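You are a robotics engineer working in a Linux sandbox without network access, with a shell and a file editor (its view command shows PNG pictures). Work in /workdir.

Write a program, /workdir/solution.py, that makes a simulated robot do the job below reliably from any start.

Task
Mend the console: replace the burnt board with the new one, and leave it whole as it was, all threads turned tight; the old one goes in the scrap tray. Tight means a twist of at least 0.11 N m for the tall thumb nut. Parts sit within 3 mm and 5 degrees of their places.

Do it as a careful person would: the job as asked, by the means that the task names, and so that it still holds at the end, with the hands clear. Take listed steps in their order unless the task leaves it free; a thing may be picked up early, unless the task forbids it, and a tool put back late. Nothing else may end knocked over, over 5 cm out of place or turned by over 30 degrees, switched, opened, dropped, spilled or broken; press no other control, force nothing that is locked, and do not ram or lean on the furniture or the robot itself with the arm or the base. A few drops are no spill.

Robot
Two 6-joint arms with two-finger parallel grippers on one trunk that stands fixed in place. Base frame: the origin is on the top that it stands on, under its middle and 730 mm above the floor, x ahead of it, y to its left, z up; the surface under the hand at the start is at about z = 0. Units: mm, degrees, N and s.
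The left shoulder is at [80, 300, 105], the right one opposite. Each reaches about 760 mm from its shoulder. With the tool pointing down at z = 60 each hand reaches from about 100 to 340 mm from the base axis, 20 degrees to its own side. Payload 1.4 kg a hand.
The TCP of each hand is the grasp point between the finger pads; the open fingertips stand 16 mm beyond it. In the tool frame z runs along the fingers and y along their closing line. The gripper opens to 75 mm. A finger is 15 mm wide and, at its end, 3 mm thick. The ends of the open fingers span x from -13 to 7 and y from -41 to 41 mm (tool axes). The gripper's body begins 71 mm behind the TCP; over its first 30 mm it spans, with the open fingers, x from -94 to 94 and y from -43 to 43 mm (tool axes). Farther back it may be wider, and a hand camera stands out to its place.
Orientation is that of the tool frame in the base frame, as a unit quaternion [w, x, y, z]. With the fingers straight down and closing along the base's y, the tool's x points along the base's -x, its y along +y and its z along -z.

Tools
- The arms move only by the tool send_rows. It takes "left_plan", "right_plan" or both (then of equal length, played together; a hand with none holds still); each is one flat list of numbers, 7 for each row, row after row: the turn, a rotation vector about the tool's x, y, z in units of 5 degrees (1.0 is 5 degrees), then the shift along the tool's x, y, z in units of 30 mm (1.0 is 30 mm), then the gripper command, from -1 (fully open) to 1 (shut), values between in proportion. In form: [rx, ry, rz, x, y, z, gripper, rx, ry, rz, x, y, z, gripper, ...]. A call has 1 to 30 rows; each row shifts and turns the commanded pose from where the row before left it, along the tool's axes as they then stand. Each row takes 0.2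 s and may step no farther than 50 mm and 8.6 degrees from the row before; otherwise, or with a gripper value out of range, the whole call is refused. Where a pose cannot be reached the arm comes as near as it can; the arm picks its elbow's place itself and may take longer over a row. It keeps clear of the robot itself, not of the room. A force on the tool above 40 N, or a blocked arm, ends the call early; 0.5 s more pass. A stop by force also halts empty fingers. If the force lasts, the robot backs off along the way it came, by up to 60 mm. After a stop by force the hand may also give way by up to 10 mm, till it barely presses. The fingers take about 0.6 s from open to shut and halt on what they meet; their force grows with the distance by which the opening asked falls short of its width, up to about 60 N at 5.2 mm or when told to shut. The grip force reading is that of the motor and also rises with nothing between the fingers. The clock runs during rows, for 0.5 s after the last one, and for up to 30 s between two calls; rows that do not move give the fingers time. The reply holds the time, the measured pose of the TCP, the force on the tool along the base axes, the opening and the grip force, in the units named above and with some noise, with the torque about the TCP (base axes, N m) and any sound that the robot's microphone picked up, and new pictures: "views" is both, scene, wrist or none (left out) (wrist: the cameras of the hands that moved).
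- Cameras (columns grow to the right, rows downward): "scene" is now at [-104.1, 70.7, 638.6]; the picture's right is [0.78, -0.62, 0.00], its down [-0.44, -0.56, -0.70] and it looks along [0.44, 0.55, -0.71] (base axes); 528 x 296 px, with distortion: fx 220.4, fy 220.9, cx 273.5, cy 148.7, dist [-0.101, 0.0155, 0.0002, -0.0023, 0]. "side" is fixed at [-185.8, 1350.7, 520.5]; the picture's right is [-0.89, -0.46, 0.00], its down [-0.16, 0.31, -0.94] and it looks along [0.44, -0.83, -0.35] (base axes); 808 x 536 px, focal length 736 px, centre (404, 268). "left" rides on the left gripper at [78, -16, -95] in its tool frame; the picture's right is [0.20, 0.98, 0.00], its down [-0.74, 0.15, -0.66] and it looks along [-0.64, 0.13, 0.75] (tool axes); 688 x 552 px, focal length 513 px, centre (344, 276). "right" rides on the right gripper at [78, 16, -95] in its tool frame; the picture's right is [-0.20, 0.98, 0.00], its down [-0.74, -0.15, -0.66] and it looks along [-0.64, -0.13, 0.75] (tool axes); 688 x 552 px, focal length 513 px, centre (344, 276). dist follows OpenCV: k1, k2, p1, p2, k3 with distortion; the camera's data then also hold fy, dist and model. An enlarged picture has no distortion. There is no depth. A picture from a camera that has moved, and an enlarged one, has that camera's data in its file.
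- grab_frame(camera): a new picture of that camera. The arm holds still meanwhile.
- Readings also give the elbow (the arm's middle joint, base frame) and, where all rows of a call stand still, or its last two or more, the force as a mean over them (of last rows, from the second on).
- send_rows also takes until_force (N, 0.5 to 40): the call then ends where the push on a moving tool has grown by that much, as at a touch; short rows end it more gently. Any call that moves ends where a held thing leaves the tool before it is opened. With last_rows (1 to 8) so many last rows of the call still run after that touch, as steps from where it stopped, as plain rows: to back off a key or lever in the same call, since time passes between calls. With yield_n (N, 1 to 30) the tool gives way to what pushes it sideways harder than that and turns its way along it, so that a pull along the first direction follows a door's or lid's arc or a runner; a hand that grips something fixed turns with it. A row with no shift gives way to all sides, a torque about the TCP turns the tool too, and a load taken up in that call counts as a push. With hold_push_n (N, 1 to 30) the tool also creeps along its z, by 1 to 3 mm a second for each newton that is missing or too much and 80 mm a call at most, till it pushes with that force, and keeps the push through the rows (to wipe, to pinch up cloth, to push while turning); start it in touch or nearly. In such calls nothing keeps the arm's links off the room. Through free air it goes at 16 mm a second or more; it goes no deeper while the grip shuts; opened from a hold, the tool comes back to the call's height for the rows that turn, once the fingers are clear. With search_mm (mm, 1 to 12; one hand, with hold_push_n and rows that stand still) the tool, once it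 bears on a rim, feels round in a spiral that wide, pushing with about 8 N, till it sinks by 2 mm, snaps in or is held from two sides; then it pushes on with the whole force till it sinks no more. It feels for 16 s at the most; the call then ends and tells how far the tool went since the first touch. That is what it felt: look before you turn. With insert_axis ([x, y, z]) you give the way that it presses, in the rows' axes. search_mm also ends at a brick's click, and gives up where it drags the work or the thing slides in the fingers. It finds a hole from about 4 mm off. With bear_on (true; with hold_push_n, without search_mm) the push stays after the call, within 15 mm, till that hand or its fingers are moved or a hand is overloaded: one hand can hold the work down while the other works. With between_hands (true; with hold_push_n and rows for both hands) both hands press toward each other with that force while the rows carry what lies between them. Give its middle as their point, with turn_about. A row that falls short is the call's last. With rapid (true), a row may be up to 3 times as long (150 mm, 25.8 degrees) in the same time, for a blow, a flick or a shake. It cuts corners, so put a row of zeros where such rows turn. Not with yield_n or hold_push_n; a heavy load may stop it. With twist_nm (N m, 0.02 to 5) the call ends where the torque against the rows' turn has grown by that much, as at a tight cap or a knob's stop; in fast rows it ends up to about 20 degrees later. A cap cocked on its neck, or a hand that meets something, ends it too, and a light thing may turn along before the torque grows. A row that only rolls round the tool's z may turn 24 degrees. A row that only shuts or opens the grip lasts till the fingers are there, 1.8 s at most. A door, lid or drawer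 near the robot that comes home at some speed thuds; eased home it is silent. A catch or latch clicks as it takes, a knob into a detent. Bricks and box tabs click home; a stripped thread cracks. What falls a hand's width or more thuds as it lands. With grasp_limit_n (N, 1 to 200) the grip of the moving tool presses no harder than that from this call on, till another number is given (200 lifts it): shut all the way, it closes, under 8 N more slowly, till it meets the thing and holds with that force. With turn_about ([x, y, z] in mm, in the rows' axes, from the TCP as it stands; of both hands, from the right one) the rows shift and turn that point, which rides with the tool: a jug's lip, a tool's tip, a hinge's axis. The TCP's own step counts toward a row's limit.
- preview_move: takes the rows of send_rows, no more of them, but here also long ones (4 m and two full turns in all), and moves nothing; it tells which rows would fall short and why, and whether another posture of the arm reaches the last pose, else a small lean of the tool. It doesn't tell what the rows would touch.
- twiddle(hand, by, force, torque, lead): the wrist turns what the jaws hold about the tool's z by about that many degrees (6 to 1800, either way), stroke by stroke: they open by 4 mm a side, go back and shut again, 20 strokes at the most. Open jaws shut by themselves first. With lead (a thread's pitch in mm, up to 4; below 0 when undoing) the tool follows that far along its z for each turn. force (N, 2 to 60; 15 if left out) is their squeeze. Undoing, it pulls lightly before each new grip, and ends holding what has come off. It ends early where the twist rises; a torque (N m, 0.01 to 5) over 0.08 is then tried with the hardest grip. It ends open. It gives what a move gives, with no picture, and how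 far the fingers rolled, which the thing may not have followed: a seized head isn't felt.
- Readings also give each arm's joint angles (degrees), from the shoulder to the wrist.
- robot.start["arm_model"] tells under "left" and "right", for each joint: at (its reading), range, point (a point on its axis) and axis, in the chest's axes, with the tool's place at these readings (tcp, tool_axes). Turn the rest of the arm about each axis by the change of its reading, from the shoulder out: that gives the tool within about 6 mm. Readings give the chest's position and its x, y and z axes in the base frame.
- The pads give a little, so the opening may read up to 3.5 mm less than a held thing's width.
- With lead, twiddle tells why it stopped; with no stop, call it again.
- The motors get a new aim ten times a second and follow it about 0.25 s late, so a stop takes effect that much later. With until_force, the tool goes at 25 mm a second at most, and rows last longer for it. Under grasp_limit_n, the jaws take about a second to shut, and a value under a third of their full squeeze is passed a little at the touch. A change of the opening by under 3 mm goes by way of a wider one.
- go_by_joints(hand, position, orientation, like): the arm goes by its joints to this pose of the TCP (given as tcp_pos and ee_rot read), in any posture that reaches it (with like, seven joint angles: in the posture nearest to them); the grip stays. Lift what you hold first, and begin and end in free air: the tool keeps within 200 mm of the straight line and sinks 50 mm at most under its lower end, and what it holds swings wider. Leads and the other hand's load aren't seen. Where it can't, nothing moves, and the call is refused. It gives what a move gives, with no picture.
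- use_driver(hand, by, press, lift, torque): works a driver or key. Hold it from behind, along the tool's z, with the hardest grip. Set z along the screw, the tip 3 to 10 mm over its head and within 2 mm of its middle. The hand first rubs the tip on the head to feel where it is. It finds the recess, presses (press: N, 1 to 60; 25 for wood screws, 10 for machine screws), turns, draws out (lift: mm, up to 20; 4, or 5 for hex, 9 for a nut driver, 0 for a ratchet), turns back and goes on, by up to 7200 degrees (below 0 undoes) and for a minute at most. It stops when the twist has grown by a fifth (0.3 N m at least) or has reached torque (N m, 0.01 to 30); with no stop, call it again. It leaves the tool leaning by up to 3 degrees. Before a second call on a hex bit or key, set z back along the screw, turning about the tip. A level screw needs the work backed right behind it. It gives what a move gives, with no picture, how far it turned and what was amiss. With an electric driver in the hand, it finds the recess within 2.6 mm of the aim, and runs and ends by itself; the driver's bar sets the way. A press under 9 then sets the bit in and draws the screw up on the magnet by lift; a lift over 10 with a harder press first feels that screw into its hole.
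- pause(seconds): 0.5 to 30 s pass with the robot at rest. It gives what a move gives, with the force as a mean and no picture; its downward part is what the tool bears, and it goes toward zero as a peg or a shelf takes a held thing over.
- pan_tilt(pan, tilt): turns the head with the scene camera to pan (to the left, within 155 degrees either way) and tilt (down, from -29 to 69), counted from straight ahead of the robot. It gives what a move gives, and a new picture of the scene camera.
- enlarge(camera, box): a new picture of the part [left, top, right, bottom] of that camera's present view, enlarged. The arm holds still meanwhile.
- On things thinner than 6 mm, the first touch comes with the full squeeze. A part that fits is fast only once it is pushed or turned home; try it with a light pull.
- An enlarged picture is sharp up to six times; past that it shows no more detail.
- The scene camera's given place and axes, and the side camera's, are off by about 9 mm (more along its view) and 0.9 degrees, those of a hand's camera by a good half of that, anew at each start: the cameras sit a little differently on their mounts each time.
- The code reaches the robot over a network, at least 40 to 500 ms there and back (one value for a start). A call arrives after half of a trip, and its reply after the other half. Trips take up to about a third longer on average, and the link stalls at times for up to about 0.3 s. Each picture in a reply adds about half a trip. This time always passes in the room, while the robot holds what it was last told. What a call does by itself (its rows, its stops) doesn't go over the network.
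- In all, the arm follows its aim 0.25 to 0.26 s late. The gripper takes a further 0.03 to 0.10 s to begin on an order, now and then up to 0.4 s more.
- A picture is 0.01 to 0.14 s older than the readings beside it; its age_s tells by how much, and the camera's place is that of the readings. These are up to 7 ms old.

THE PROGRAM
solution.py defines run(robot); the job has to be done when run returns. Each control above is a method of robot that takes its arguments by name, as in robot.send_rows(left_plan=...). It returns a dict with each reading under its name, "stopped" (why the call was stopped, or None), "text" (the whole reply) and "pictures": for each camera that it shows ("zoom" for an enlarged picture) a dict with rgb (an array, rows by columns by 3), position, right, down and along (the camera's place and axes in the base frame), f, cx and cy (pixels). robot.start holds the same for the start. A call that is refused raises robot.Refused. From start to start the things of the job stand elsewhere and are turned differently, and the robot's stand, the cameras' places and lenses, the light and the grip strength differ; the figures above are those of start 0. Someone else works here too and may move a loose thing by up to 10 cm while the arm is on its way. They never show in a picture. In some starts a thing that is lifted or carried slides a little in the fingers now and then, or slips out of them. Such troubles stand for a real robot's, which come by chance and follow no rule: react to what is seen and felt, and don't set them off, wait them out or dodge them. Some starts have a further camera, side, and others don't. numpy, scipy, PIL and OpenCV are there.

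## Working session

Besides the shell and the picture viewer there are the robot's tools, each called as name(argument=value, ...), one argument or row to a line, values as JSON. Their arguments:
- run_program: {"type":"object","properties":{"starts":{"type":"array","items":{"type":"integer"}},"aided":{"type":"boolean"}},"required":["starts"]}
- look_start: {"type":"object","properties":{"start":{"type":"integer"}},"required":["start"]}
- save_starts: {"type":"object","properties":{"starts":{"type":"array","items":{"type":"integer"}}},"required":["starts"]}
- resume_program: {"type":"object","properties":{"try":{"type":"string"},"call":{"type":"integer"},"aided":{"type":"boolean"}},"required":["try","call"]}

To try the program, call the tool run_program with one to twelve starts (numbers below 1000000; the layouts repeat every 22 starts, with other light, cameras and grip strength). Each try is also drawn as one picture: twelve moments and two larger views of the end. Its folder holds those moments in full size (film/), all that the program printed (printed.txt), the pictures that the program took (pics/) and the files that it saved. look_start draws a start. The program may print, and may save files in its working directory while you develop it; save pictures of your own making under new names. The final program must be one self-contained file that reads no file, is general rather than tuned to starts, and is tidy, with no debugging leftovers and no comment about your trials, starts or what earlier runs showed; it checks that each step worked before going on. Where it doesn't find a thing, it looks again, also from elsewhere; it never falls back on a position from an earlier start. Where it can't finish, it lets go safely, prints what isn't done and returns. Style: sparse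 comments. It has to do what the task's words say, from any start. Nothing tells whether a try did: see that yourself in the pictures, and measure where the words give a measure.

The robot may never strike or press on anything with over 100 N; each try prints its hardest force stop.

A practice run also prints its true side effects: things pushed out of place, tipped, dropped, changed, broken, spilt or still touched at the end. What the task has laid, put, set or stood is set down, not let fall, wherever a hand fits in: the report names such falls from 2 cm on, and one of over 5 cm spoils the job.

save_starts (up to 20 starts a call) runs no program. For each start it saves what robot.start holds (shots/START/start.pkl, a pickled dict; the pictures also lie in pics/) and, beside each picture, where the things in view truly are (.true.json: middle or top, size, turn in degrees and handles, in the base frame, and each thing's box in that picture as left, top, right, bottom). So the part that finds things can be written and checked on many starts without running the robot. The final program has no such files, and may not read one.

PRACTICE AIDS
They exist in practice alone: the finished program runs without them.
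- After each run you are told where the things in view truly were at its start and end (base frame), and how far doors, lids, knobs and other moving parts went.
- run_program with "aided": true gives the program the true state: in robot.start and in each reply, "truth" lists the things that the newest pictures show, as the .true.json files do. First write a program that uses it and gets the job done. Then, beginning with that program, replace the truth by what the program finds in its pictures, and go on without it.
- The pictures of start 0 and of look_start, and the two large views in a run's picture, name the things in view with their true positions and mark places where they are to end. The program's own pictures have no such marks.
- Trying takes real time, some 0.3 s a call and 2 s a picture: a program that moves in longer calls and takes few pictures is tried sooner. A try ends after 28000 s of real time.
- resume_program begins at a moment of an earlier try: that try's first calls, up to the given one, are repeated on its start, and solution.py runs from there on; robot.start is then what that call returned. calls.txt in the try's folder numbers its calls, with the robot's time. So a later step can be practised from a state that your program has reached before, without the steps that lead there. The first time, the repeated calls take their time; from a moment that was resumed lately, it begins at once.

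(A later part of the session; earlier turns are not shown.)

run_program(
  starts=[158,159,160,161,162,163,164,165,166,167,168,169],
)

```text
start 158: the program ran to its end; ended at 746 s after 419 calls; force stops 0; side effects: none; picture: runs/028_start158/film.png
truly, at the start (base frame, mm): console base middle [283.0, 226.0, 21.0], turned -123.0 degrees; new board middle [242.0, -22.0, 14.0], turned 22.0 degrees; top shell middle [283.0, 226.0, 47.0], turned -123.0 degrees; game cartridge middle [303.0, 213.0, 57.0], turned -123.0 degrees; scrap tray top [222.0, 438.0, 10.0], turned -174.0 degrees; project mat middle [315.0, 320.0, 6.0], turned -90.0 degrees; orange t-shirt middle [386.0, -167.0, 32.0], its own corners (two of the hem, then the upper outer ends) [[390.0, -246.0, 1.0], [382.0, -174.0, 1.0], [484.0, -118.0, 1.0], [309.0, -222.0, 1.0]], the middle of its top edge [408.0, -83.0, 5.0], 20% lying open; console leaflet middle [598.0, 333.0, 133.0], turned -91.0 degrees; scrap tray middle [222.0, 438.0, 17.0], turned -174.0 degrees
truly, at the end (base frame, mm): console base middle [282.0, 227.0, 21.0], turned -122.0 degrees; new board middle [278.0, 274.0, 28.0], turned -122.0 degrees; top shell middle [282.0, 227.0, 47.0], turned -122.0 degrees; game cartridge middle [303.0, 214.0, 57.0], turned -122.0 degrees; burnt board middle [230.0, 439.0, 18.0], turned -174.0 degrees; scrap tray top [222.0, 438.0, 10.0], turned -174.0 degrees; orange t-shirt middle [386.0, -167.0, 32.0], its own corners (two of the hem, then the upper outer ends) [[390.0, -246.0, 1.0], [382.0, -174.0, 1.0], [484.0, -118.0, 1.0], [309.0, -222.0, 1.0]], the middle of its top edge [408.0, -83.0, 5.0], 20% lying open; scrap tray middle [222.0, 438.0, 17.0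], turned -174.0 degrees; project mat middle [315.0, 320.0, 6.0], turned -90.0 degrees; console leaflet middle [598.0, 333.0, 133.0], turned -91.0 degrees

start 159: the program ran to its end; ended at 960 s after 483 calls; force stops 0; side effects: none; picture: runs/028_start159/film.png
truly, at the start (base frame, mm): console base middle [333.0, 244.0, 21.0], turned -129.0 degrees; new board middle [343.0, -94.0, 14.0], turned -5.0 degrees; top shell middle [333.0, 244.0, 47.0], turned -129.0 degrees; game cartridge middle [352.0, 229.0, 57.0], turned -129.0 degrees; scrap tray top [229.0, 501.0, 10.0], turned -91.0 degrees; orange t-shirt middle [386.0, -217.0, 32.0], its own corners (two of the hem, then the upper outer ends) [[390.0, -296.0, 1.0], [382.0, -224.0, 1.0], [484.0, -168.0, 1.0], [309.0, -272.0, 1.0]], the middle of its top edge [408.0, -133.0, 5.0], 20% lying open; project mat middle [306.0, 265.0, 6.0], turned -91.0 degrees; console leaflet middle [585.0, 234.0, 133.0], turned -90.0 degrees; scrap tray middle [229.0, 501.0, 17.0], turned -91.0 degrees
truly, at the end (base frame, mm): console base middle [331.0, 245.0, 21.0], turned -128.0 degrees; new board middle [333.0, 292.0, 28.0], turned -128.0 degrees; top shell middle [331.0, 245.0, 47.0], turned -128.0 degrees; game cartridge middle [350.0, 230.0, 57.0], turned -128.0 degrees; burnt board middle [227.0, 508.0, 18.0], turned -92.0 degrees; scrap tray middle [229.0, 501.0, 17.0], turned -91.0 degrees; orange t-shirt middle [385.0, -218.0, 30.0], its own corners (two of the hem, then the upper outer ends) [[390.0, -296.0, 1.0], [382.0, -224.0, 1.0], [484.0, -168.0, 1.0], [309.0, -272.0, 1.0]], the middle of its top edge [408.0, -133.0, 5.0], 20% lying open; project mat middle [306.0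, 265.0, 6.0], turned -91.0 degrees

start 160: the program ran to its end; ended at 878 s after 482 calls; force stops 0; side effects: none; picture: runs/028_start160/film.png
truly, at the start (base frame, mm): console base middle [285.0, 237.0, 21.0], turned -75.0 degrees; new board middle [346.0, -129.0, 14.0], turned -54.0 degrees; top shell middle [285.0, 237.0, 47.0], turned -75.0 degrees; game cartridge middle [308.0, 243.0, 57.0], turned -75.0 degrees; scrap tray top [220.0, 443.0, 10.0], turned -89.0 degrees; orange t-shirt middle [386.0, -267.0, 32.0], its own corners (two of the hem, then the upper outer ends) [[390.0, -346.0, 1.0], [382.0, -274.0, 1.0], [484.0, -218.0, 1.0], [309.0, -322.0, 1.0]], the middle of its top edge [408.0, -183.0, 5.0], 20% lying open; project mat middle [306.0, 210.0, 6.0], turned -89.0 degrees; console leaflet middle [593.0, 228.0, 133.0], turned -90.0 degrees; scrap tray middle [220.0, 443.0, 17.0], turned -89.0 degrees
truly, at the end (base frame, mm): console base middle [284.0, 237.0, 21.0], turned -75.0 degrees; new board middle [247.0, 267.0, 28.0], turned -76.0 degrees; top shell middle [284.0, 237.0, 47.0], turned -75.0 degrees; game cartridge middle [308.0, 244.0, 57.0], turned -75.0 degrees; burnt board middle [220.0, 450.0, 18.0], turned 93.0 degrees; scrap tray top [220.0, 443.0, 10.0], turned -89.0 degrees; orange t-shirt middle [385.0, -265.0, 31.0], its own corners (two of the hem, then the upper outer ends) [[390.0, -346.0, 1.0], [382.0, -274.0, 1.0], [484.0, -218.0, 1.0], [309.0, -322.0, 1.0]], the middle of its top edge [408.0, -183.0, 5.0], 20% lying open; scrap tray middle [220.0, 443.0, 17.0], turned -89.0 degrees; project mat middle [306.0, 210.0, 6.0], turned -89.0 degrees

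start 161: the program ran to its end; ended at 807 s after 432 calls; force stops 0; side effects: none; picture: runs/028_start161/film.png
truly, at the start (base frame, mm): console base middle [334.0, 218.0, 21.0], turned -86.0 degrees; new board middle [296.0, -82.0, 14.0], turned 165.0 degrees; top shell middle [334.0, 218.0, 47.0], turned -86.0 degrees; game cartridge middle [358.0, 220.0, 57.0], turned -86.0 degrees; scrap tray top [356.0, 405.0, 10.0], turned 97.0 degrees; project mat middle [365.0, 270.0, 6.0], turned -90.0 degrees; orange t-shirt middle [436.0, -217.0, 32.0], its own corners (two of the hem, then the upper outer ends) [[440.0, -296.0, 1.0], [432.0, -224.0, 1.0], [534.0, -168.0, 1.0], [359.0, -272.0, 1.0]], the middle of its top edge [458.0, -133.0, 5.0], 20% lying open; scrap tray middle [356.0, 405.0, 17.0], turned 97.0 degrees; console leaflet middle [646.0, 261.0, 133.0], turned -90.0 degrees
truly, at the end (base frame, mm): console base middle [334.0, 219.0, 21.0], turned -86.0 degrees; new board middle [303.0, 256.0, 28.0], turned -86.0 degrees; top shell middle [334.0, 219.0, 47.0], turned -87.0 degrees; game cartridge middle [358.0, 221.0, 57.0], turned -87.0 degrees; burnt board middle [356.0, 407.0, 18.0], turned 97.0 degrees; scrap tray top [356.0, 405.0, 10.0], turned 97.0 degrees; orange t-shirt middle [436.0, -217.0, 32.0], its own corners (two of the hem, then the upper outer ends) [[440.0, -296.0, 1.0], [432.0, -224.0, 1.0], [534.0, -168.0, 1.0], [359.0, -272.0, 1.0]], the middle of its top edge [458.0, -133.0, 5.0], 20% lying open; scrap tray middle [356.0, 405.0, 17.0], turned 97.0 degrees; project mat middle [365.0, 270.0, 6.0], turned -90.0 degrees

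start 162: the program ran to its end; ended at 762 s after 410 calls; force stops 0; side effects: none; picture: runs/028_start162/film.png
truly, at the start (base frame, mm): console base middle [318.0, 242.0, 21.0], turned -79.0 degrees; new board middle [332.0, -22.0, 14.0], turned -29.0 degrees; top shell middle [318.0, 242.0, 47.0], turned -79.0 degrees; game cartridge middle [341.0, 246.0, 57.0], turned -79.0 degrees; scrap tray top [220.0, 448.0, 10.0], turned 78.0 degrees; project mat middle [313.0, 323.0, 6.0], turned -90.0 degrees; orange t-shirt middle [386.0, -167.0, 32.0], its own corners (two of the hem, then the upper outer ends) [[390.0, -246.0, 1.0], [382.0, -174.0, 1.0], [484.0, -118.0, 1.0], [309.0, -222.0, 1.0]], the middle of its top edge [408.0, -83.0, 5.0], 20% lying open; console leaflet middle [589.0, 299.0, 133.0], turned -89.0 degrees; scrap tray middle [220.0, 448.0, 17.0], turned 78.0 degrees
truly, at the end (base frame, mm): console base middle [317.0, 242.0, 21.0], turned -79.0 degrees; new board middle [282.0, 274.0, 28.0], turned -80.0 degrees; top shell middle [317.0, 242.0, 47.0], turned -78.0 degrees; game cartridge middle [341.0, 246.0, 57.0], turned -78.0 degrees; burnt board middle [220.0, 445.0, 18.0], turned 75.0 degrees; scrap tray top [220.0, 448.0, 10.0], turned 78.0 degrees; orange t-shirt middle [386.0, -167.0, 32.0], its own corners (two of the hem, then the upper outer ends) [[390.0, -246.0, 1.0], [382.0, -174.0, 1.0], [484.0, -118.0, 1.0], [309.0, -222.0, 1.0]], the middle of its top edge [408.0, -83.0, 5.0], 20% lying open; scrap tray middle [220.0, 448.0, 17.0], turned 78.0 degrees; project mat middle [313.0, 323.0, 6.0], turned -90.0 degrees

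start 163: the program ran to its end; ended at 853 s after 446 calls; force stops 0; side effects: none; picture: runs/028_start163/film.png
truly, at the start (base frame, mm): console base middle [399.0, 325.0, 21.0], turned -90.0 degrees; new board middle [333.0, -13.0, 14.0], turned -30.0 degrees; top shell middle [399.0, 325.0, 47.0], turned -90.0 degrees; game cartridge middle [423.0, 325.0, 57.0], turned -90.0 degrees; scrap tray top [254.0, 434.0, 10.0], turned -88.0 degrees; orange t-shirt middle [436.0, -267.0, 32.0], its own corners (two of the hem, then the upper outer ends) [[440.0, -346.0, 1.0], [432.0, -274.0, 1.0], [534.0, -218.0, 1.0], [359.0, -322.0, 1.0]], the middle of its top edge [458.0, -183.0, 5.0], 20% lying open; project mat middle [342.0, 202.0, 6.0], turned -88.0 degrees; scrap tray middle [254.0, 434.0, 17.0], turned -88.0 degrees; console leaflet middle [634.0, 292.0, 133.0], turned -88.0 degrees
truly, at the end (base frame, mm): console base middle [398.0, 325.0, 21.0], turned -90.0 degrees; new board middle [370.0, 363.0, 28.0], turned -90.0 degrees; top shell middle [398.0, 325.0, 47.0], turned -89.0 degrees; game cartridge middle [423.0, 325.0, 57.0], turned -90.0 degrees; burnt board middle [251.0, 445.0, 18.0], turned -85.0 degrees; scrap tray top [254.0, 434.0, 10.0], turned -88.0 degrees; orange t-shirt middle [436.0, -267.0, 32.0], its own corners (two of the hem, then the upper outer ends) [[440.0, -346.0, 1.0], [432.0, -274.0, 1.0], [534.0, -218.0, 1.0], [359.0, -322.0, 1.0]], the middle of its top edge [458.0, -183.0, 5.0], 20% lying open; scrap tray middle [254.0, 434.0, 17.0], turned -88.0 degrees; project mat middle [342.0, 202.0, 6.0], turned -88.0 degrees

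start 164: the program ran to its end; ended at 865 s after 435 calls; force stops 0; side effects: none; picture: runs/028_start164/film.png
truly, at the start (base frame, mm): console base middle [333.0, 245.0, 21.0], turned -52.0 degrees; new board middle [351.0, -13.0, 14.0], turned -24.0 degrees; top shell middle [333.0, 245.0, 47.0], turned -52.0 degrees; game cartridge middle [352.0, 259.0, 57.0], turned -52.0 degrees; scrap tray top [235.0, 505.0, 10.0], turned -90.0 degrees; orange t-shirt middle [386.0, -217.0, 32.0], its own corners (two of the hem, then the upper outer ends) [[390.0, -296.0, 1.0], [382.0, -224.0, 1.0], [484.0, -168.0, 1.0], [309.0, -272.0, 1.0]], the middle of its top edge [408.0, -133.0, 5.0], 20% lying open; project mat middle [315.0, 270.0, 6.0], turned -90.0 degrees; console leaflet middle [588.0, 262.0, 133.0], turned -91.0 degrees; scrap tray middle [235.0, 505.0, 17.0], turned -90.0 degrees; project mat middle [345.0, 180.0, -247.0], turned -90.0 degrees
truly, at the end (base frame, mm): console base middle [332.0, 244.0, 21.0], turned -52.0 degrees; new board middle [286.0, 257.0, 28.0], turned -53.0 degrees; top shell middle [332.0, 244.0, 47.0], turned -52.0 degrees; game cartridge middle [351.0, 260.0, 57.0], turned -52.0 degrees; burnt board middle [231.0, 517.0, 18.0], turned 97.0 degrees; scrap tray top [235.0, 505.0, 10.0], turned -90.0 degrees; orange t-shirt middle [386.0, -217.0, 32.0], its own corners (two of the hem, then the upper outer ends) [[390.0, -296.0, 1.0], [382.0, -224.0, 1.0], [484.0, -168.0, 1.0], [309.0, -272.0, 1.0]], the middle of its top edge [408.0, -133.0, 5.0], 20% lying open; scrap tray middle [235.0, 505.0, 17.0], turned -90.0 degrees; project mat middle [315.0, 270.0, 6.0], turned -90.0 degrees

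start 165: the program ran to its end; ended at 851 s after 425 calls; force stops 0; side effects: none; picture: runs/028_start165/film.png
truly, at the start (base frame, mm): console base middle [364.0, 353.0, 21.0], turned -75.0 degrees; new board middle [236.0, 167.0, 14.0], turned 156.0 degrees; top shell middle [364.0, 353.0, 47.0], turned -75.0 degrees; game cartridge middle [387.0, 360.0, 57.0], turned -75.0 degrees; scrap tray top [225.0, 540.0, 10.0], turned -89.0 degrees; project mat middle [309.0, 306.0, 6.0], turned -89.0 degrees; orange t-shirt middle [386.0, -167.0, 32.0], its own corners (two of the hem, then the upper outer ends) [[390.0, -246.0, 1.0], [382.0, -174.0, 1.0], [484.0, -118.0, 1.0], [309.0, -222.0, 1.0]], the middle of its top edge [408.0, -83.0, 5.0], 20% lying open; console leaflet middle [587.0, 320.0, 133.0], turned -90.0 degrees; scrap tray middle [225.0, 540.0, 17.0], turned -89.0 degrees
truly, at the end (base frame, mm): console base middle [364.0, 354.0, 21.0], turned -75.0 degrees; new board middle [327.0, 383.0, 28.0], turned -75.0 degrees; top shell middle [364.0, 354.0, 47.0], turned -75.0 degrees; game cartridge middle [387.0, 360.0, 57.0], turned -75.0 degrees; scrap tray top [225.0, 540.0, 10.0], turned -89.0 degrees; scrap tray middle [225.0, 540.0, 17.0], turned -89.0 degrees; orange t-shirt middle [386.0, -167.0, 32.0], its own corners (two of the hem, then the upper outer ends) [[390.0, -246.0, 1.0], [382.0, -174.0, 1.0], [484.0, -118.0, 1.0], [309.0, -222.0, 1.0]], the middle of its top edge [408.0, -83.0, 5.0], 20% lying open; project mat middle [309.0, 307.0, 6.0], turned -89.0 degrees; console leaflet middle [587.0, 320.0, 133.0], turned -90.0 degrees

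start 166: the program ran to its end; ended at 975 s after 488 calls; force stops 0; side effects: none; picture: runs/028_start166/film.png
truly, at the start (base frame, mm): console base middle [304.0, 219.0, 21.0], turned -100.0 degrees; new board middle [312.0, -113.0, 14.0], turned -99.0 degrees; top shell middle [304.0, 219.0, 47.0], turned -100.0 degrees; game cartridge middle [328.0, 215.0, 57.0], turned -100.0 degrees; scrap tray top [285.0, 405.0, 10.0], turned -90.0 degrees; orange t-shirt middle [436.0, -317.0, 32.0], its own corners (two of the hem, then the upper outer ends) [[440.0, -396.0, 1.0], [432.0, -324.0, 1.0], [534.0, -268.0, 1.0], [359.0, -372.0, 1.0]], the middle of its top edge [458.0, -233.0, 5.0], 20% lying open; project mat middle [365.0, 170.0, 6.0], turned -90.0 degrees; scrap tray middle [285.0, 405.0, 17.0], turned -90.0 degrees; console leaflet middle [644.0, 177.0, 133.0], turned -89.0 degrees
truly, at the end (base frame, mm): console base middle [304.0, 220.0, 21.0], turned -100.0 degrees; new board middle [283.0, 263.0, 28.0], turned -100.0 degrees; top shell middle [304.0, 220.0, 47.0], turned -100.0 degrees; game cartridge middle [505.0, 278.0, 13.0], turned -94.0 degrees; burnt board middle [282.0, 409.0, 18.0], turned -87.0 degrees; scrap tray top [285.0, 405.0, 10.0], turned -90.0 degrees; orange t-shirt middle [436.0, -317.0, 32.0], its own corners (two of the hem, then the upper outer ends) [[440.0, -396.0, 1.0], [432.0, -324.0, 1.0], [534.0, -268.0, 1.0], [359.0, -372.0, 1.0]], the middle of its top edge [458.0, -233.0, 5.0], 20% lying open; scrap tray middle [285.0, 405.0, 17.0], turned -90.0 degrees; project mat middle [365.0, 170.0, 6.0], turned -90.0 degrees
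Stopped because the cartridge is out of reach. Not done: put the cartridge in; take the hands away.

start 167: the program ran to its end; ended at 775 s after 432 calls; force stops 0; side effects: none; picture: runs/028_start167/film.png
truly, at the start (base frame, mm): console base middle [414.0, 278.0, 21.0], turned -91.0 degrees; new board middle [285.0, 180.0, 14.0], turned 40.0 degrees; top shell middle [414.0, 278.0, 47.0], turned -91.0 degrees; game cartridge middle [438.0, 278.0, 57.0], turned -91.0 degrees; scrap tray top [277.0, 492.0, 10.0], turned 37.0 degrees; project mat middle [365.0, 370.0, 6.0], turned -90.0 degrees; orange t-shirt middle [436.0, -117.0, 32.0], its own corners (two of the hem, then the upper outer ends) [[440.0, -196.0, 1.0], [432.0, -124.0, 1.0], [534.0, -68.0, 1.0], [359.0, -172.0, 1.0]], the middle of its top edge [458.0, -33.0, 5.0], 20% lying open; console leaflet middle [637.0, 370.0, 133.0], turned -90.0 degrees; scrap tray middle [277.0, 492.0, 17.0], turned 37.0 degrees; project mat middle [395.0, 280.0, -247.0], turned -90.0 degrees
truly, at the end (base frame, mm): console base middle [414.0, 279.0, 21.0], turned -91.0 degrees; new board middle [386.0, 317.0, 28.0], turned -91.0 degrees; top shell middle [414.0, 279.0, 47.0], turned -91.0 degrees; game cartridge middle [438.0, 278.0, 57.0], turned -92.0 degrees; burnt board middle [281.0, 498.0, 18.0], turned -146.0 degrees; scrap tray top [277.0, 492.0, 10.0], turned 37.0 degrees; scrap tray middle [277.0, 492.0, 17.0], turned 37.0 degrees; orange t-shirt middle [436.0, -117.0, 32.0], its own corners (two of the hem, then the upper outer ends) [[440.0, -196.0, 1.0], [432.0, -124.0, 1.0], [534.0, -68.0, 1.0], [359.0, -172.0, 1.0]], the middle of its top edge [458.0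, -33.0, 5.0], 20% lying open; project mat middle [365.0, 370.0, 6.0], turned -90.0 degrees

start 168: the program ran to its end; ended at 768 s after 436 calls; force stops 0; side effects: none; picture: runs/028_start168/film.png
truly, at the start (base frame, mm): console base middle [390.0, 235.0, 21.0], turned -114.0 degrees; new board middle [241.0, 268.0, 14.0], turned 155.0 degrees; top shell middle [390.0, 235.0, 47.0], turned -114.0 degrees; game cartridge middle [411.0, 225.0, 57.0], turned -114.0 degrees; scrap tray top [257.0, 467.0, 10.0], turned 79.0 degrees; project mat middle [365.0, 370.0, 6.0], turned -90.0 degrees; orange t-shirt middle [436.0, -117.0, 32.0], its own corners (two of the hem, then the upper outer ends) [[440.0, -196.0, 1.0], [432.0, -124.0, 1.0], [534.0, -68.0, 1.0], [359.0, -172.0, 1.0]], the middle of its top edge [458.0, -33.0, 5.0], 20% lying open; console leaflet middle [647.0, 277.0, 133.0], turned -90.0 degrees; scrap tray middle [257.0, 467.0, 17.0], turned 79.0 degrees
truly, at the end (base frame, mm): console base middle [390.0, 235.0, 21.0], turned -114.0 degrees; new board middle [380.0, 282.0, 28.0], turned -114.0 degrees; top shell middle [390.0, 235.0, 47.0], turned -114.0 degrees; game cartridge middle [412.0, 225.0, 57.0], turned -114.0 degrees; burnt board middle [260.0, 472.0, 18.0], turned -102.0 degrees; scrap tray top [257.0, 467.0, 10.0], turned 79.0 degrees; scrap tray middle [257.0, 467.0, 17.0], turned 79.0 degrees; orange t-shirt middle [436.0, -117.0, 32.0], its own corners (two of the hem, then the upper outer ends) [[440.0, -196.0, 1.0], [432.0, -124.0, 1.0], [534.0, -68.0, 1.0], [359.0, -172.0, 1.0]], the middle of its top edge [458.0, -33.0, 5.0], 20% lying open; project mat middle [365.0, 370.0,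 6.0], turned -90.0 degrees

start 169: the program ran to its end; ended at 798 s after 441 calls; force stops 0; side effects: none; picture: runs/028_start169/film.png
truly, at the start (base frame, mm): console base middle [429.0, 298.0, 21.0], turned -86.0 degrees; new board middle [259.0, 167.0, 14.0], turned -51.0 degrees; top shell middle [429.0, 298.0, 47.0], turned -86.0 degrees; game cartridge middle [453.0, 300.0, 57.0], turned -86.0 degrees; scrap tray top [261.0, 324.0, 10.0], turned 74.0 degrees; orange t-shirt middle [436.0, -217.0, 32.0], its own corners (two of the hem, then the upper outer ends) [[440.0, -296.0, 1.0], [432.0, -224.0, 1.0], [534.0, -168.0, 1.0], [359.0, -272.0, 1.0]], the middle of its top edge [458.0, -133.0, 5.0], 20% lying open; project mat middle [358.0, 269.0, 6.0], turned -89.0 degrees; scrap tray middle [261.0, 324.0, 17.0], turned 74.0 degrees; console leaflet middle [634.0, 207.0, 133.0], turned -90.0 degrees; project mat middle [395.0, 180.0, -247.0], turned -90.0 degrees
truly, at the end (base frame, mm): console base middle [429.0, 299.0, 21.0], turned -87.0 degrees; new board middle [398.0, 336.0, 28.0], turned -87.0 degrees; top shell middle [429.0, 299.0, 47.0], turned -87.0 degrees; game cartridge middle [453.0, 301.0, 57.0], turned -87.0 degrees; burnt board middle [263.0, 329.0, 18.0], turned -100.0 degrees; scrap tray top [261.0, 323.0, 10.0], turned 74.0 degrees; orange t-shirt middle [436.0, -217.0, 32.0], its own corners (two of the hem, then the upper outer ends) [[440.0, -296.0, 1.0], [432.0, -224.0, 1.0], [534.0, -168.0, 1.0], [359.0, -272.0, 1.0]], the middle of its top edge [458.0, -133.0, 5.0], 20% lying open; scrap tray middle [261.0, 323.0, 17.0], turned 74.0 degrees; project mat middle [358.0, 269.0, 6.0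], turned -89.0 degrees
```

```bash
cd /workdir && export OMP_NUM_THREADS=1; python3 tools/digest.py 028 | cut -c1-220; awk '/STEP 8/{f=1} f' runs/028_start166/log.txt | cut -c1-190 | head -70
```

```text
028_158 746.4 feel {5: 1, 6: 1, 7: 1, 8: 1} regrip {3: 10, 6: 10} F (19, 8) tw 6 [0.24, 0.23, 0.21] boar:0.8/0.6 nut:0.2/0.7 shel:1.6/0.7 cart:0.7/-0.8
028_159 959.7 feel {5: 1, 6: 1, 7: 1, 8: 1} regrip {3: 10, 6: 10} F (17, 7) tw 5 [0.21, 0.2, 0.23] boar:0.7/0.6 nut:0.9/0.2 shel:2.6/1.0 cart:0.4/-0.4 hunt {7: 1} 7:top shell has slipped from the fingers
028_160 877.9 feel {5: 1, 6: 1, 7: 1, 8: 1} regrip {3: 10, 6: 10} F (18, 7) tw 5 [0.22, 0.22, 0.26] boar:0.6/0.8 nut:0.1/0.4 shel:1.4/1.1 cart:0.8/-0.6 hunt {3: 1} none {3: 1}
028_161 806.5 feel {5: 1, 6: 1, 7: 1, 8: 1} regrip {3: 10, 6: 10} F (16, 8) tw 5 [0.16, 0.24, 0.29] boar:0.4/0.4 nut:0.3/0.4 shel:0.7/0.3 cart:0.5/0.1
028_162 762.0 feel {5: 1, 6: 1, 7: 1, 8: 1} regrip {3: 10, 6: 10} F (18, 7) tw 5 [0.2, 0.2, 0.29] boar:0.6/1.8 nut:0.2/0.7 shel:0.6/0.2 cart:0.8/0.5
028_163 852.5 feel {5: 1, 6: 1, 7: 1, 8: 1} regrip {3: 10, 6: 10} F (15, 7) tw 7 [0.22, 0.22, 0.27] boar:0.8/0.9 nut:0.5/-0.3 shel:2.7/0.3 cart:0.6/-0.6 none {5: 1}
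028_164 864.7 feel {5: 1, 6: 1, 7: 1, 8: 1} regrip {3: 10, 6: 10} F (17, 7) tw 5 [0.21, 0.24, 0.23] boar:0.5/0.7 nut:0.2/1.0 shel:2.8/-0.6 cart:0.4/-0.4
028_165 850.4 feel {5: 1, 6: 1, 7: 1, 8: 1} regrip {3: 10, 6: 10} F (20, 7) tw 4 [0.18, 0.26, 0.24] boar:0.4/0.4 nut:0.4/0.4 shel:3.9/0.1 cart:0.9/0.3
028_166 975.0 feel {5: 1, 6: 1, 7: 1} regrip {3: 10, 6: 10} F (17, 7) tw 5 [0.2, 0.21, 0.23] boar:0.3/0.8 nut:0.2/0.1 shel:2.9/-0.2 hunt {3: 1, 6: 2, 8: 1} none {3: 1, 8: 1} 8:cartridge is out of reach 8:cartridge is out
028_167 775.1 feel {5: 1, 6: 1, 7: 1, 8: 1} regrip {3: 10, 6: 10} F (14, 7) tw 5 [0.2, 0.19, 0.22] boar:0.4/0.3 nut:0.2/0.3 shel:1.8/0.5 cart:1.1/0.8
028_168 767.5 feel {5: 1, 6: 1, 7: 1, 8: 1} regrip {3: 10, 6: 10} F (16, 7) tw 10 [0.17, 0.24, 0.25] boar:0.6/0.5 nut:0.3/0.8 shel:1.1/-0.2 cart:0.7/-0.7
028_169 797.8 feel {5: 1, 6: 1, 7: 1, 8: 1} regrip {3: 10, 6: 10} F (17, 7) tw 13 [0.18, 0.27, 0.27] boar:0.3/1.4 nut:0.2/0.8 shel:1.2/-0.2 cart:0.6/0.4 hunt {4: 1} none {4: 1}
 925.7 c476 STEP 8 put the cartridge in
 935.1 c478     mv go 33 [467.4 287.2 118.7  78.1  -0.8  -0.5] err [ 2.3  2.7  4.6  0.4 -0.8 -0.3] F [-3.6 -0.8 -0.8] M -0.01 gap 74.9
 935.1 c479   fit#161 cartridge NONE
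 935.1 c479   see cartridge [ 465.1  284.5    5.1 -101.6]  None bend [-0.5 -1. ]
 935.1 c479  > hunt left cartridge
 940.0 c480     mv go 16 [410.7 287.4 130.   -1.8   0.7  -0.2] err [ 1.1  0.7 -5.   0.2  0.8  0.4] F [-2.7  0.7 -0.3] M 0.04 gap 74.9
 940.0 c481   fit#162 cartridge NONE
 940.0 c481   fit#163 cartridge 0.57 [ 5.9  7.2 -1.2  5.  13.6  1. ]
 940.0 c481   fit#164 cartridge 0.98 [ 6.3 12.3 39.5 -4.7 -6.2  0.1]
 940.0 c481   fit#165 cartridge 0.98 [-0.   0.2  0.1  0.  -0.   0. ]
 940.0 c481   see cartridge [465.4 278.   12.  -95.5] tilt 90 0.1 bend [-0.5 -1. ]
 940.0 c481   SCAN cartridge True tilt 90 dir -5 [504.2 274.3  12.3]
 940.0 c481  > bring cartridge
 940.0 c481   PINCH cartridge None
 940.0 c481   PINCH cartridge None
 940.0 c481 TROUBLE the cartridge is out of reach ['_run_code', '<module>', 'insert_cartridge', 'fetch', 'grab', 'bring']
 940.0 c481  > regroup
 951.7 c482     mv go 1 [ 337.7 -302.3  152.9   -0.     0.3    0.2] err [-2.2 -2.3 -2.1 -0.2  0.3  0. ] F [-0.3  0.5  2.3] M -0.02 gap 36.3
 951.7 c482 STEP 8 put the cartridge in
 951.7 c482  > bring cartridge
 951.7 c482   PINCH cartridge None
 951.7 c482   PINCH cartridge None
 951.7 c482 TROUBLE the cartridge is out of reach ['_run_code', '<module>', 'insert_cartridge', 'fetch', 'grab', 'bring']
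 951.7 c482  > regroup
 956.0 c483     mv go 1 [ 338.6 -301.1  156.    -0.1    0.4   -0. ] err [-1.3 -1.1  1.   0.   0.4 -0.1] F [-2.3 -0.1 -0.7] M 0.04 gap 36.3
 956.0 c483 STEP 8 put the cartridge in
 956.0 c483  > bring cartridge
 956.0 c483   PINCH cartridge None
 956.0 c483   PINCH cartridge None
 956.0 c483 TROUBLE the cartridge is out of reach ['_run_code', '<module>', 'insert_cartridge', 'fetch', 'grab', 'bring']
 956.0 c483  > regroup
 959.8 c484     mv go 1 [ 339.4 -300.4  154.    -0.5    0.3   -0. ] err [-0.5 -0.4 -1.   0.   0.3 -0.5] F [2.8 0.4 1.1] M 0.02 gap 36.3
 959.8 c484 STEP 8 put the cartridge in
 959.8 c484  > bring cartridge
 959.8 c484   PINCH cartridge None
 959.8 c484   PINCH cartridge None
 959.8 c484 TROUBLE the cartridge is out of reach ['_run_code', '<module>', 'insert_cartridge', 'fetch', 'grab', 'bring']
 959.8 c484  > regroup
 963.2 c485     mv go 1 [ 341.5 -300.3  154.7   -0.2   -0.4   -0. ] err [ 1.6 -0.3 -0.3  0.  -0.4 -0.2] F [-0.1  0.4 -1.3] M -0.07 gap 36.3
 963.2 c485 STEP 8 put the cartridge in
 963.2 c485  > bring cartridge
 963.2 c485   PINCH cartridge None
 963.2 c485   PINCH cartridge None
 963.2 c485 TROUBLE the cartridge is out of reach ['_run_code', '<module>', 'insert_cartridge', 'fetch', 'grab', 'bring']
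 963.2 c485  > regroup
 967.4 c486     mv go 1 [ 341.  -299.7  156.4    0.2   -0.3   -0. ] err [ 1.1  0.3  1.4  0.  -0.3  0.2] F [ 0.1  0.5 -0.3] M -0.02 gap 36.3
 967.4 c486 STEP 8 put the cartridge in
 967.4 c486  > bring cartridge
 967.4 c486   PINCH cartridge None
 967.4 c486   PINCH cartridge None
 967.4 c486 TROUBLE the cartridge is out of reach ['_run_code', '<module>', 'insert_cartridge', 'fetch', 'grab', 'bring']
 967.4 c486  > give_up
 971.2 c487     mv go 1 [ 341.3 -300.   156.5   -0.2   -0.4   -0. ] err [ 1.4 -0.   1.5  0.  -0.4 -0.2] F [2.3 0.  0.9] M 0.0 gap 36.3
 975.0 c488     mv go 15 [196.9 542.2 156.7  59.7   0.1  -0.4] err [-3.  -0.3  1.7  0.4  0.1 -0.3] F [ 0.3 -0.4 -1.2] M -0.01 gap 74.9
 975.0 c488 END
```

View /workdir/runs/028_start166/film.png

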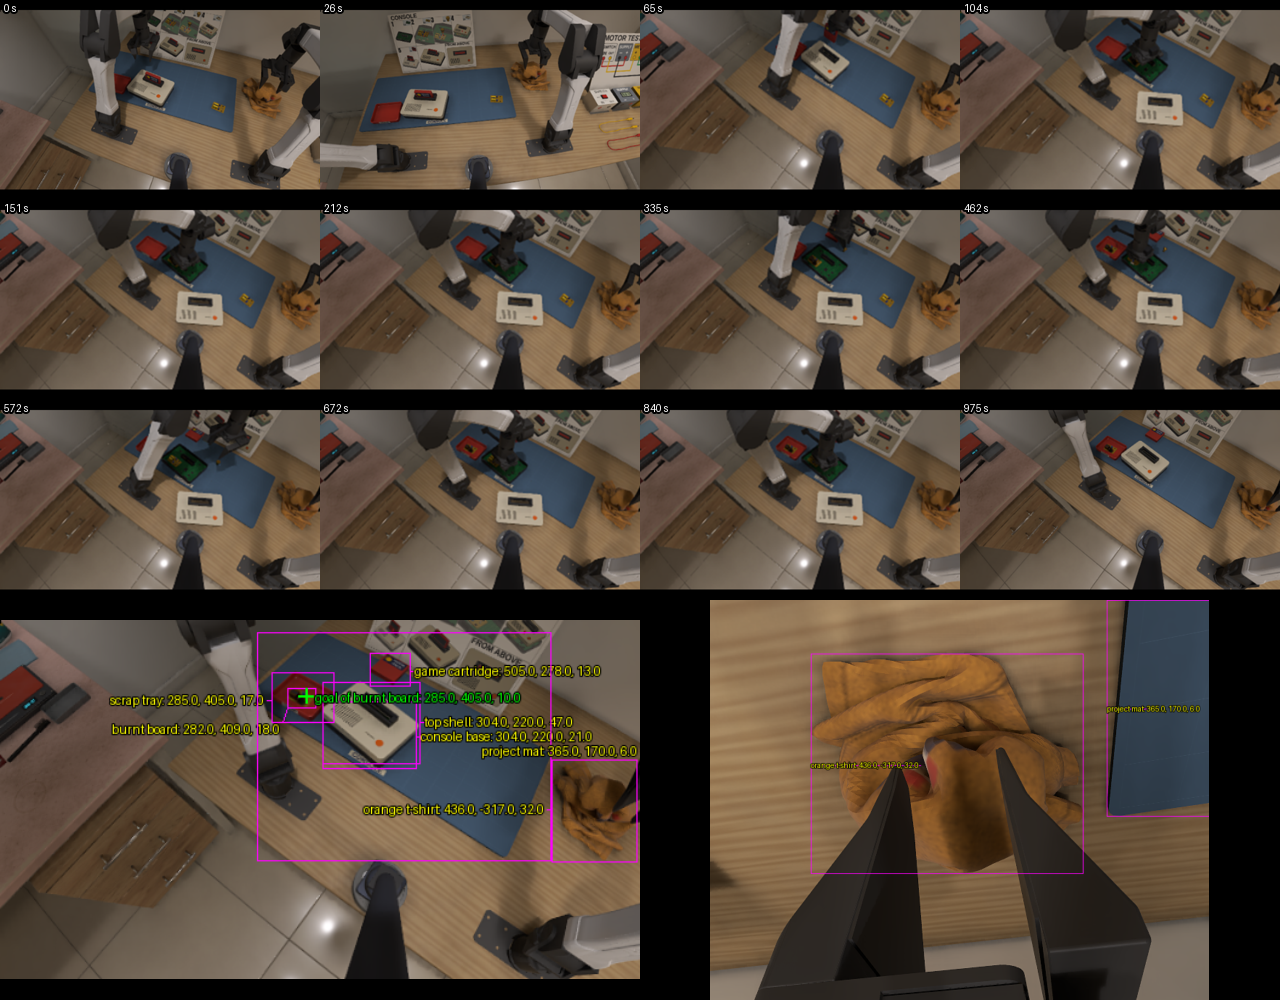

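```bash
cd /workdir && export OMP_NUM_THREADS=1; grep -v "fit#" runs/028_start166/log.txt | awk '/STEP 1/{f=1} f' | grep -n "STEP\|spot for\|hunt\|SCAN\|!\|see thumb\|search\|recover\|bring\| c3[0-9][0-9] .*see\|touch " | cut -c1-170 | head -90
```

```text
1:  33.7 c18 STEP 1 take the cartridge out
11:  53.8 c29   ! send_rows {'heard': 'pop'}
15:  56.3 c30  spot for cartridge [ 465.   285.     6.  -101.4]
20:  63.2 c34     mv touch 1 [ 466.1  286.4   78.4 -101.2   -0.7   -0.2] err [ 1.4  1.3  0.   0.2 -0.2  0.4] F [ 3.6 -0.3  0.3] M -0.04 gap 13.3
21:  64.7 c35     mv touch 1 [ 464.6  285.5   75.6 -101.6   -0.7   -0.2] err [-0.1  0.4  0.2  0.2 -0.2  0. ] F [ 3.7 -0.2 -0.1] M 0.02 gap 13.3
22:  66.2 c36     mv touch 1 [ 463.7  285.1   72.7 -101.8   -0.5    0.3] err [-1.   0.   0.3 -0.3 -0.  -0.1] F [ 0.6 -0.3  0.9] M -0.02 gap 13.3
23:  67.8 c37     mv touch 1 [ 463.8  284.7   72.6 -101.4   -0.6   -0.1] err [-0.9 -0.4  3.2  0.1 -0.   0.2] F [ 0.5 -0.7  3.4] M -0.02 gap 13.3
24:  67.8 c37    touch -1.4382141474803944
28:  71.9 c41 STEP 2 take the top shell off
35:  82.4 c48   ! send_rows {'heard': 'pop'}
39:  83.5 c49  spot for top shell [150.   45.    6.  -61.4]
44:  91.6 c53     mv touch 1 [172.1  55.2  51.5 -61.3   0.1   0.4] err [ 1.1 -1.2 -1.1 -0.3 -0.2  0. ] F [-0.   0.2 -0.1] M 0.02 gap 31.2
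45:  93.2 c54     mv touch 1 [171.9  55.1  49.4 -61.3  -0.    0.5] err [ 0.9 -1.3 -0.2 -0.4 -0.3  0. ] F [ 0.5  0.2 -0.1] M 0.06 gap 31.2
46:  94.6 c55     mv touch 1 [171.3  56.   47.6 -61.3   0.1   0.4] err [ 0.3 -0.4  1.  -0.3 -0.2  0. ] F [ 0.2 -0.1  2.5] M 0.05 gap 31.2
47:  96.2 c56     mv touch 1 [171.3  55.9  47.2 -61.3   0.1   0.4] err [ 0.3 -0.5  3.6 -0.3 -0.2  0. ] F [0.1 0.6 6. ] M 0.03 gap 31.2
48:  96.2 c56    touch 2.283800784879908
52: 100.2 c60 STEP 3 undo the thumb nut
155: 321.6 c161  spot for thumb nut [420. 180.   6.  86.]
160: 328.2 c165     mv touch 1 [421.4 179.4  37.8  85.9  -0.4   0.1] err [ 1.4 -0.5 -0.5 -0.2 -0.3 -0.2] F [0.  0.1 1.2] M 0.0 gap 19.1
161: 329.7 c166     mv touch 1 [422.4 179.4  37.4  86.   -0.6   0.1] err [ 2.4 -0.5  2.1 -0.1 -0.6 -0. ] F [-0.7 -0.4  2.8] M -0.01 gap 19.1
162: 331.2 c167     mv touch 1 [424.6 179.1  37.2  86.   -1.    0.2] err [ 4.6 -0.8  4.9 -0.2 -1.  -0. ] F [-0.6 -0.7  3.4] M 0.0 gap 19.1
163: 331.2 c167    touch 7.137505539711647
166: 335.5 c171   see thumb nut [425.  179.1  13.2  86. ]  None bend [-0.5 -1.2]
167: 335.5 c171  > recover left thumb nut
170: 339.1 c173  > hunt left thumb nut
172: 344.1 c175   see thumb nut [429.2 180.1  11.   -4.5] tilt 80 0.8 bend [-0.5 -1.2]
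173: 344.1 c175   SCAN thumb nut True tilt 80 dir 2 [440.1 180.6  12.8]
174: 344.1 c175 STEP 4 put the burnt board in the scrap tray
175: 344.1 c175  > hunt left scrap tray
192: 372.6 c191     mv touch 1 [276.8 422.6  37.6  91.8  -0.3  -0.1] err [ 1.7  1.2  0.   0.1 -0.3 -0. ] F [ 0.4 -0.5  1.1] M 0.03 gap 19.1
193: 374.1 c192     mv touch 1 [275.4 421.7  35.5  91.8  -0.1   0.3] err [ 0.3  0.3  0.9 -0.2 -0.1 -0. ] F [ 0.6 -0.2  1. ] M 0.03 gap 19.1
194: 375.6 c193     mv touch 1 [276.2 421.1  31.8  91.9   0.2   0.3] err [ 1.1 -0.3  0.2 -0.2  0.2  0.2] F [0.1 0.1 0.8] M -0.02 gap 19.1
195: 377.1 c194     mv touch 1 [274.4 421.5  29.   91.6   0.1   0.3] err [-0.7  0.1  0.4 -0.2  0.1 -0.2] F [ 0.7 -0.7  2.4] M 0.02 gap 19.1
196: 378.6 c195     mv touch 1 [274.9 421.   28.9  91.6  -0.1   0.3] err [-0.2 -0.4  3.3 -0.2 -0.1 -0.2] F [-0.7  0.3  5.6] M -0.02 gap 19.1
197: 378.6 c195    touch -1.2029688380693813
201: 382.7 c199 STEP 5 fit the new board
202: 382.7 c199  > bring new board
215: 401.6 c211  spot for new board [ 285.   -90.     6.  -139.9]
220: 408.2 c215     mv touch 1 [295.9 -74.1  32.6  39.9  -0.2  -0.1] err [ 0.4  1.9 -0.4  0.  -0.1 -0.1] F [0.1 0.5 0.8] M -0.01 gap 19.1
221: 409.7 c216     mv touch 1 [295.4 -76.2  30.   40.    0.1  -0. ] err [-0.1 -0.2  0.   0.   0.2  0. ] F [1.4 1.7 0. ] M -0.04 gap 19.1
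222: 411.2 c217     mv touch 1 [294.2 -76.5  26.7  40.    0.1   0.2] err [-1.3 -0.5 -0.3 -0.2  0.2  0. ] F [0.1 0.1 3.5] M 0.02 gap 19.1
223: 412.7 c218     mv touch 1 [295.2 -77.5  26.6  40.    0.1   0.2] err [-0.3 -1.5  2.6 -0.2  0.2  0. ] F [0.3 1.2 5.5] M -0.04 gap 19.1
224: 412.7 c218    touch 0.726271257057924
261: 473.1 c250 STEP 6 turn the thumb nut tight
262: 473.1 c250  > bring thumb nut
265: 481.9 c252   see thumb nut [424.5 185.6  11.1  -4.5] tilt 80 7.4 bend [-0.2 -0.8]
267: 484.4 c254   see thumb nut [427.4 183.2  11.1  -4.7] tilt 81 3.6 bend [-0.2 -0.8]
277: 494.1 c261  spot for thumb nut [405. 105.   6.  64.]
282: 503.1 c265     mv touch 1 [403.6 101.8  39.3  62.1 -16.2 -34.7] err [ 0.  -0.5  0.9 -0.2 -0.1  0.1] F [ 2.7 -2.6 -0.1] M 0.05 gap 17.9
283: 504.6 c266     mv touch 1 [404.2 101.2  36.9  61.7 -16.3 -34.6] err [ 0.6 -1.1  1.5 -0.2 -0.1 -0.3] F [ 0.3 -0.7  0.2] M 0.02 gap 17.9
284: 506.1 c267     mv touch 1 [404.1 101.6  35.   62.5 -16.2 -34.7] err [ 0.5 -0.7  2.6 -0.2 -0.4  0.3] F [0.3 0.1 0.3] M 0.0 gap 17.9
285: 507.7 c268     mv touch 1 [402.5 102.4  30.4  62.  -16.2 -34.7] err [-1.1  0.1  1.  -0.2 -0.1  0. ] F [ 0.3 -0.3  0.6] M 0.02 gap 17.9
286: 509.2 c269     mv touch 1 [404.1 103.6  29.3  61.6 -16.2 -34.7] err [ 0.5  1.3  2.9 -0.   0.  -0.2] F [-1.3  0.   2.3] M 0.08 gap 17.9
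287: 510.7 c270     mv touch 1 [403.4 102.1  29.1  61.6 -16.4 -34.7] err [-0.2 -0.2  5.7 -0.  -0.1 -0.3] F [-1.5  0.   2.8] M -0.02 gap 17.9
288: 510.7 c270    touch 0.34049929867857287
291: 514.8 c273  > recover left thumb nut
294: 517.6 c275  > hunt left thumb nut
296: 522.2 c277   see thumb nut [405.2 101.5  10.4  63.2] tilt 80 0.8 bend [-0.2 -0.8]
297: 522.2 c277   SCAN thumb nut True tilt 80 dir 60 [410.7 110.9  12.3]
298: 522.2 c277  > bring thumb nut
301: 532.2 c279   see thumb nut [396.2  98.4  10.9  48.5] tilt 80 9.8 bend [-0.2 -0.8]
305: 536.6 c283   see thumb nut [400.   95.8  11.2  48.3] tilt 80 4.4 bend [-0.2 -0.8]
312: 542.8 c287  spot for thumb nut None
313: 542.8 c287  spot for thumb nut [405.   90.    6.   55.5]
318: 552.5 c291     mv touch 1 [397.6  80.5  39.2  58.1 -18.9 -23.8] err [-1.  -0.4  0.1  0.   0.   0.1] F [ 1.7 -1.1 -0.1] M -0.02 gap 17.9
319: 554.1 c292     mv touch 1 [399.8  81.   35.8  57.9 -19.1 -23.6] err [ 1.2  0.1 -0.3 -0.1 -0.1 -0.2] F [ 0.3 -0.1  0.9] M 0.0 gap 17.9
320: 555.6 c293     mv touch 1 [398.7  79.7  32.2  58.2 -18.9 -23.7] err [ 0.1 -1.2 -0.9 -0.1 -0.   0. ] F [0.5 0.3 0.9] M 0.0 gap 17.9
321: 557.1 c294     mv touch 1 [398.4  82.2  28.8  57.9 -18.8 -24. ] err [-0.2  1.3 -1.3  0.3  0.2  0. ] F [-0.4 -1.   2.5] M 0.03 gap 17.9
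322: 558.6 c295     mv touch 1 [397.8  80.7  28.5  57.9 -18.7 -23.8] err [-0.8 -0.2  1.4  0.1  0.2 -0. ] F [-0.7  0.2  4.2] M 0.02 gap 17.9
323: 560.2 c296     mv touch 1 [398.9  82.3  28.2  58.  -19.2 -24. ] err [ 0.3  1.4  4.1  0.4 -0.3 -0.1] F [ 0.1 -2.8  8.2] M 0.01 gap 17.9
324: 560.2 c296    touch -1.97188764246388
327: 564.5 c299  > recover left thumb nut
330: 567.3 c301  > hunt left thumb nut
332: 571.8 c303   see thumb nut [404.2  90.5   8.8  55.9] tilt 0 0.2 bend [-0.2 -0.8]
333: 571.8 c303   SCAN thumb nut True tilt 0 dir 165 [404.2  90.5  19.8]
335: 573.8 c305   see thumb nut [402.   89.3   8.7  56.3] tilt 0 2.5 bend [-0.2 -0.8]
339: 577.9 c309   see thumb nut [403.5  88.5   8.1  56.3] tilt 0 1.7 bend [-0.2 -0.8]
348: 590.9 c316   see console [ 301.5  219.     4.6 -101.7]  5.5 bend [-0.4 -1.4]
352: 594.3 c318   see console [ 302.   217.8    3.9 -102. ]  1.3 bend [-0.4 -1.4]
355: 597.4 c320   see console [ 301.9  218.5    4.  -101.8]  0.7 bend [-0.4 -1.4]
358: 599.5 c322   see console [ 302.3  218.4    3.6 -101.8]  0.4 bend [-0.4 -1.4]
361: 602.6 c324   see console [ 301.9  219.1    3.4 -101.7]  0.8 bend [-0.4 -1.4]
364: 604.8 c326   see console [ 302.7  219.1    3.4 -101.7]  0.8 bend [-0.4 -1.4]
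367: 607.8 c328   see console [ 301.9  218.8    3.7 -101.8]  0.9 bend [-0.4 -1.4]
370: 610.0 c330   see console [ 302.4  219.5    3.5 -101.5]  0.9 bend [-0.4 -1.4]
379: 632.0 c340   see console [ 301.   218.4    3.9 -102.3]  2.0 bend [-0.4 -1.4]
390: 657.8 c352   see console [ 301.2  218.5    4.  -102.2]  0.2 bend [-0.4 -1.4]
400: 678.7 c362   see console [ 301.   219.     3.7 -102.1]  0.6 bend [-0.5 -1.4]
410: 701.4 c372   see console [ 300.9  219.2    3.8 -102.1]  0.2 bend [-0.5 -1.4]
419: 724.5 c382   see console [ 301.3  219.3    3.7 -102.2]  0.4 bend [-0.5 -1.4]
```

```bash
cd /workdir && cat tools/at.py; ls runs/028_start166/pics | wc -l; ls runs/028_start166/film
```

```text
import sys,re
exec(open('/workdir/tools/dev.py').read())
# at.py cols width run:call ... : the hand's picture of that call
ims=[]
for a in sys.argv[3:]:
    run,c=a.split(':'); run=run.replace('_','_start') if 'start' not in run else run
    ks=[int(m.group(1)) for l in open(f'/workdir/runs/{run}/log.txt') for m in [re.search(rf' c{c} +fit#(\d+) ',l)] if m]
    v,d=case(run,ks[-1]); im=(255*(v.rgb/255.)**.7).astype(np.uint8).copy()
    if d['found'] is not None: im=overlay(v,d['placed'][0][0],d['found'],im=im)
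    cv2.putText(im,f'{a} #{ks[-1]}',(5,540),0,.9,(255,255,0),2); ims.append(im)
grid(ims,int(sys.argv[1]),w=int(sys.argv[2]))
198
00_0s.png
01_26s.png
02_65s.png
03_104s.png
04_151s.png
05_212s.png
06_335s.png
07_462s.png
08_572s.png
09_672s.png
10_840s.png
11_975s.png
```

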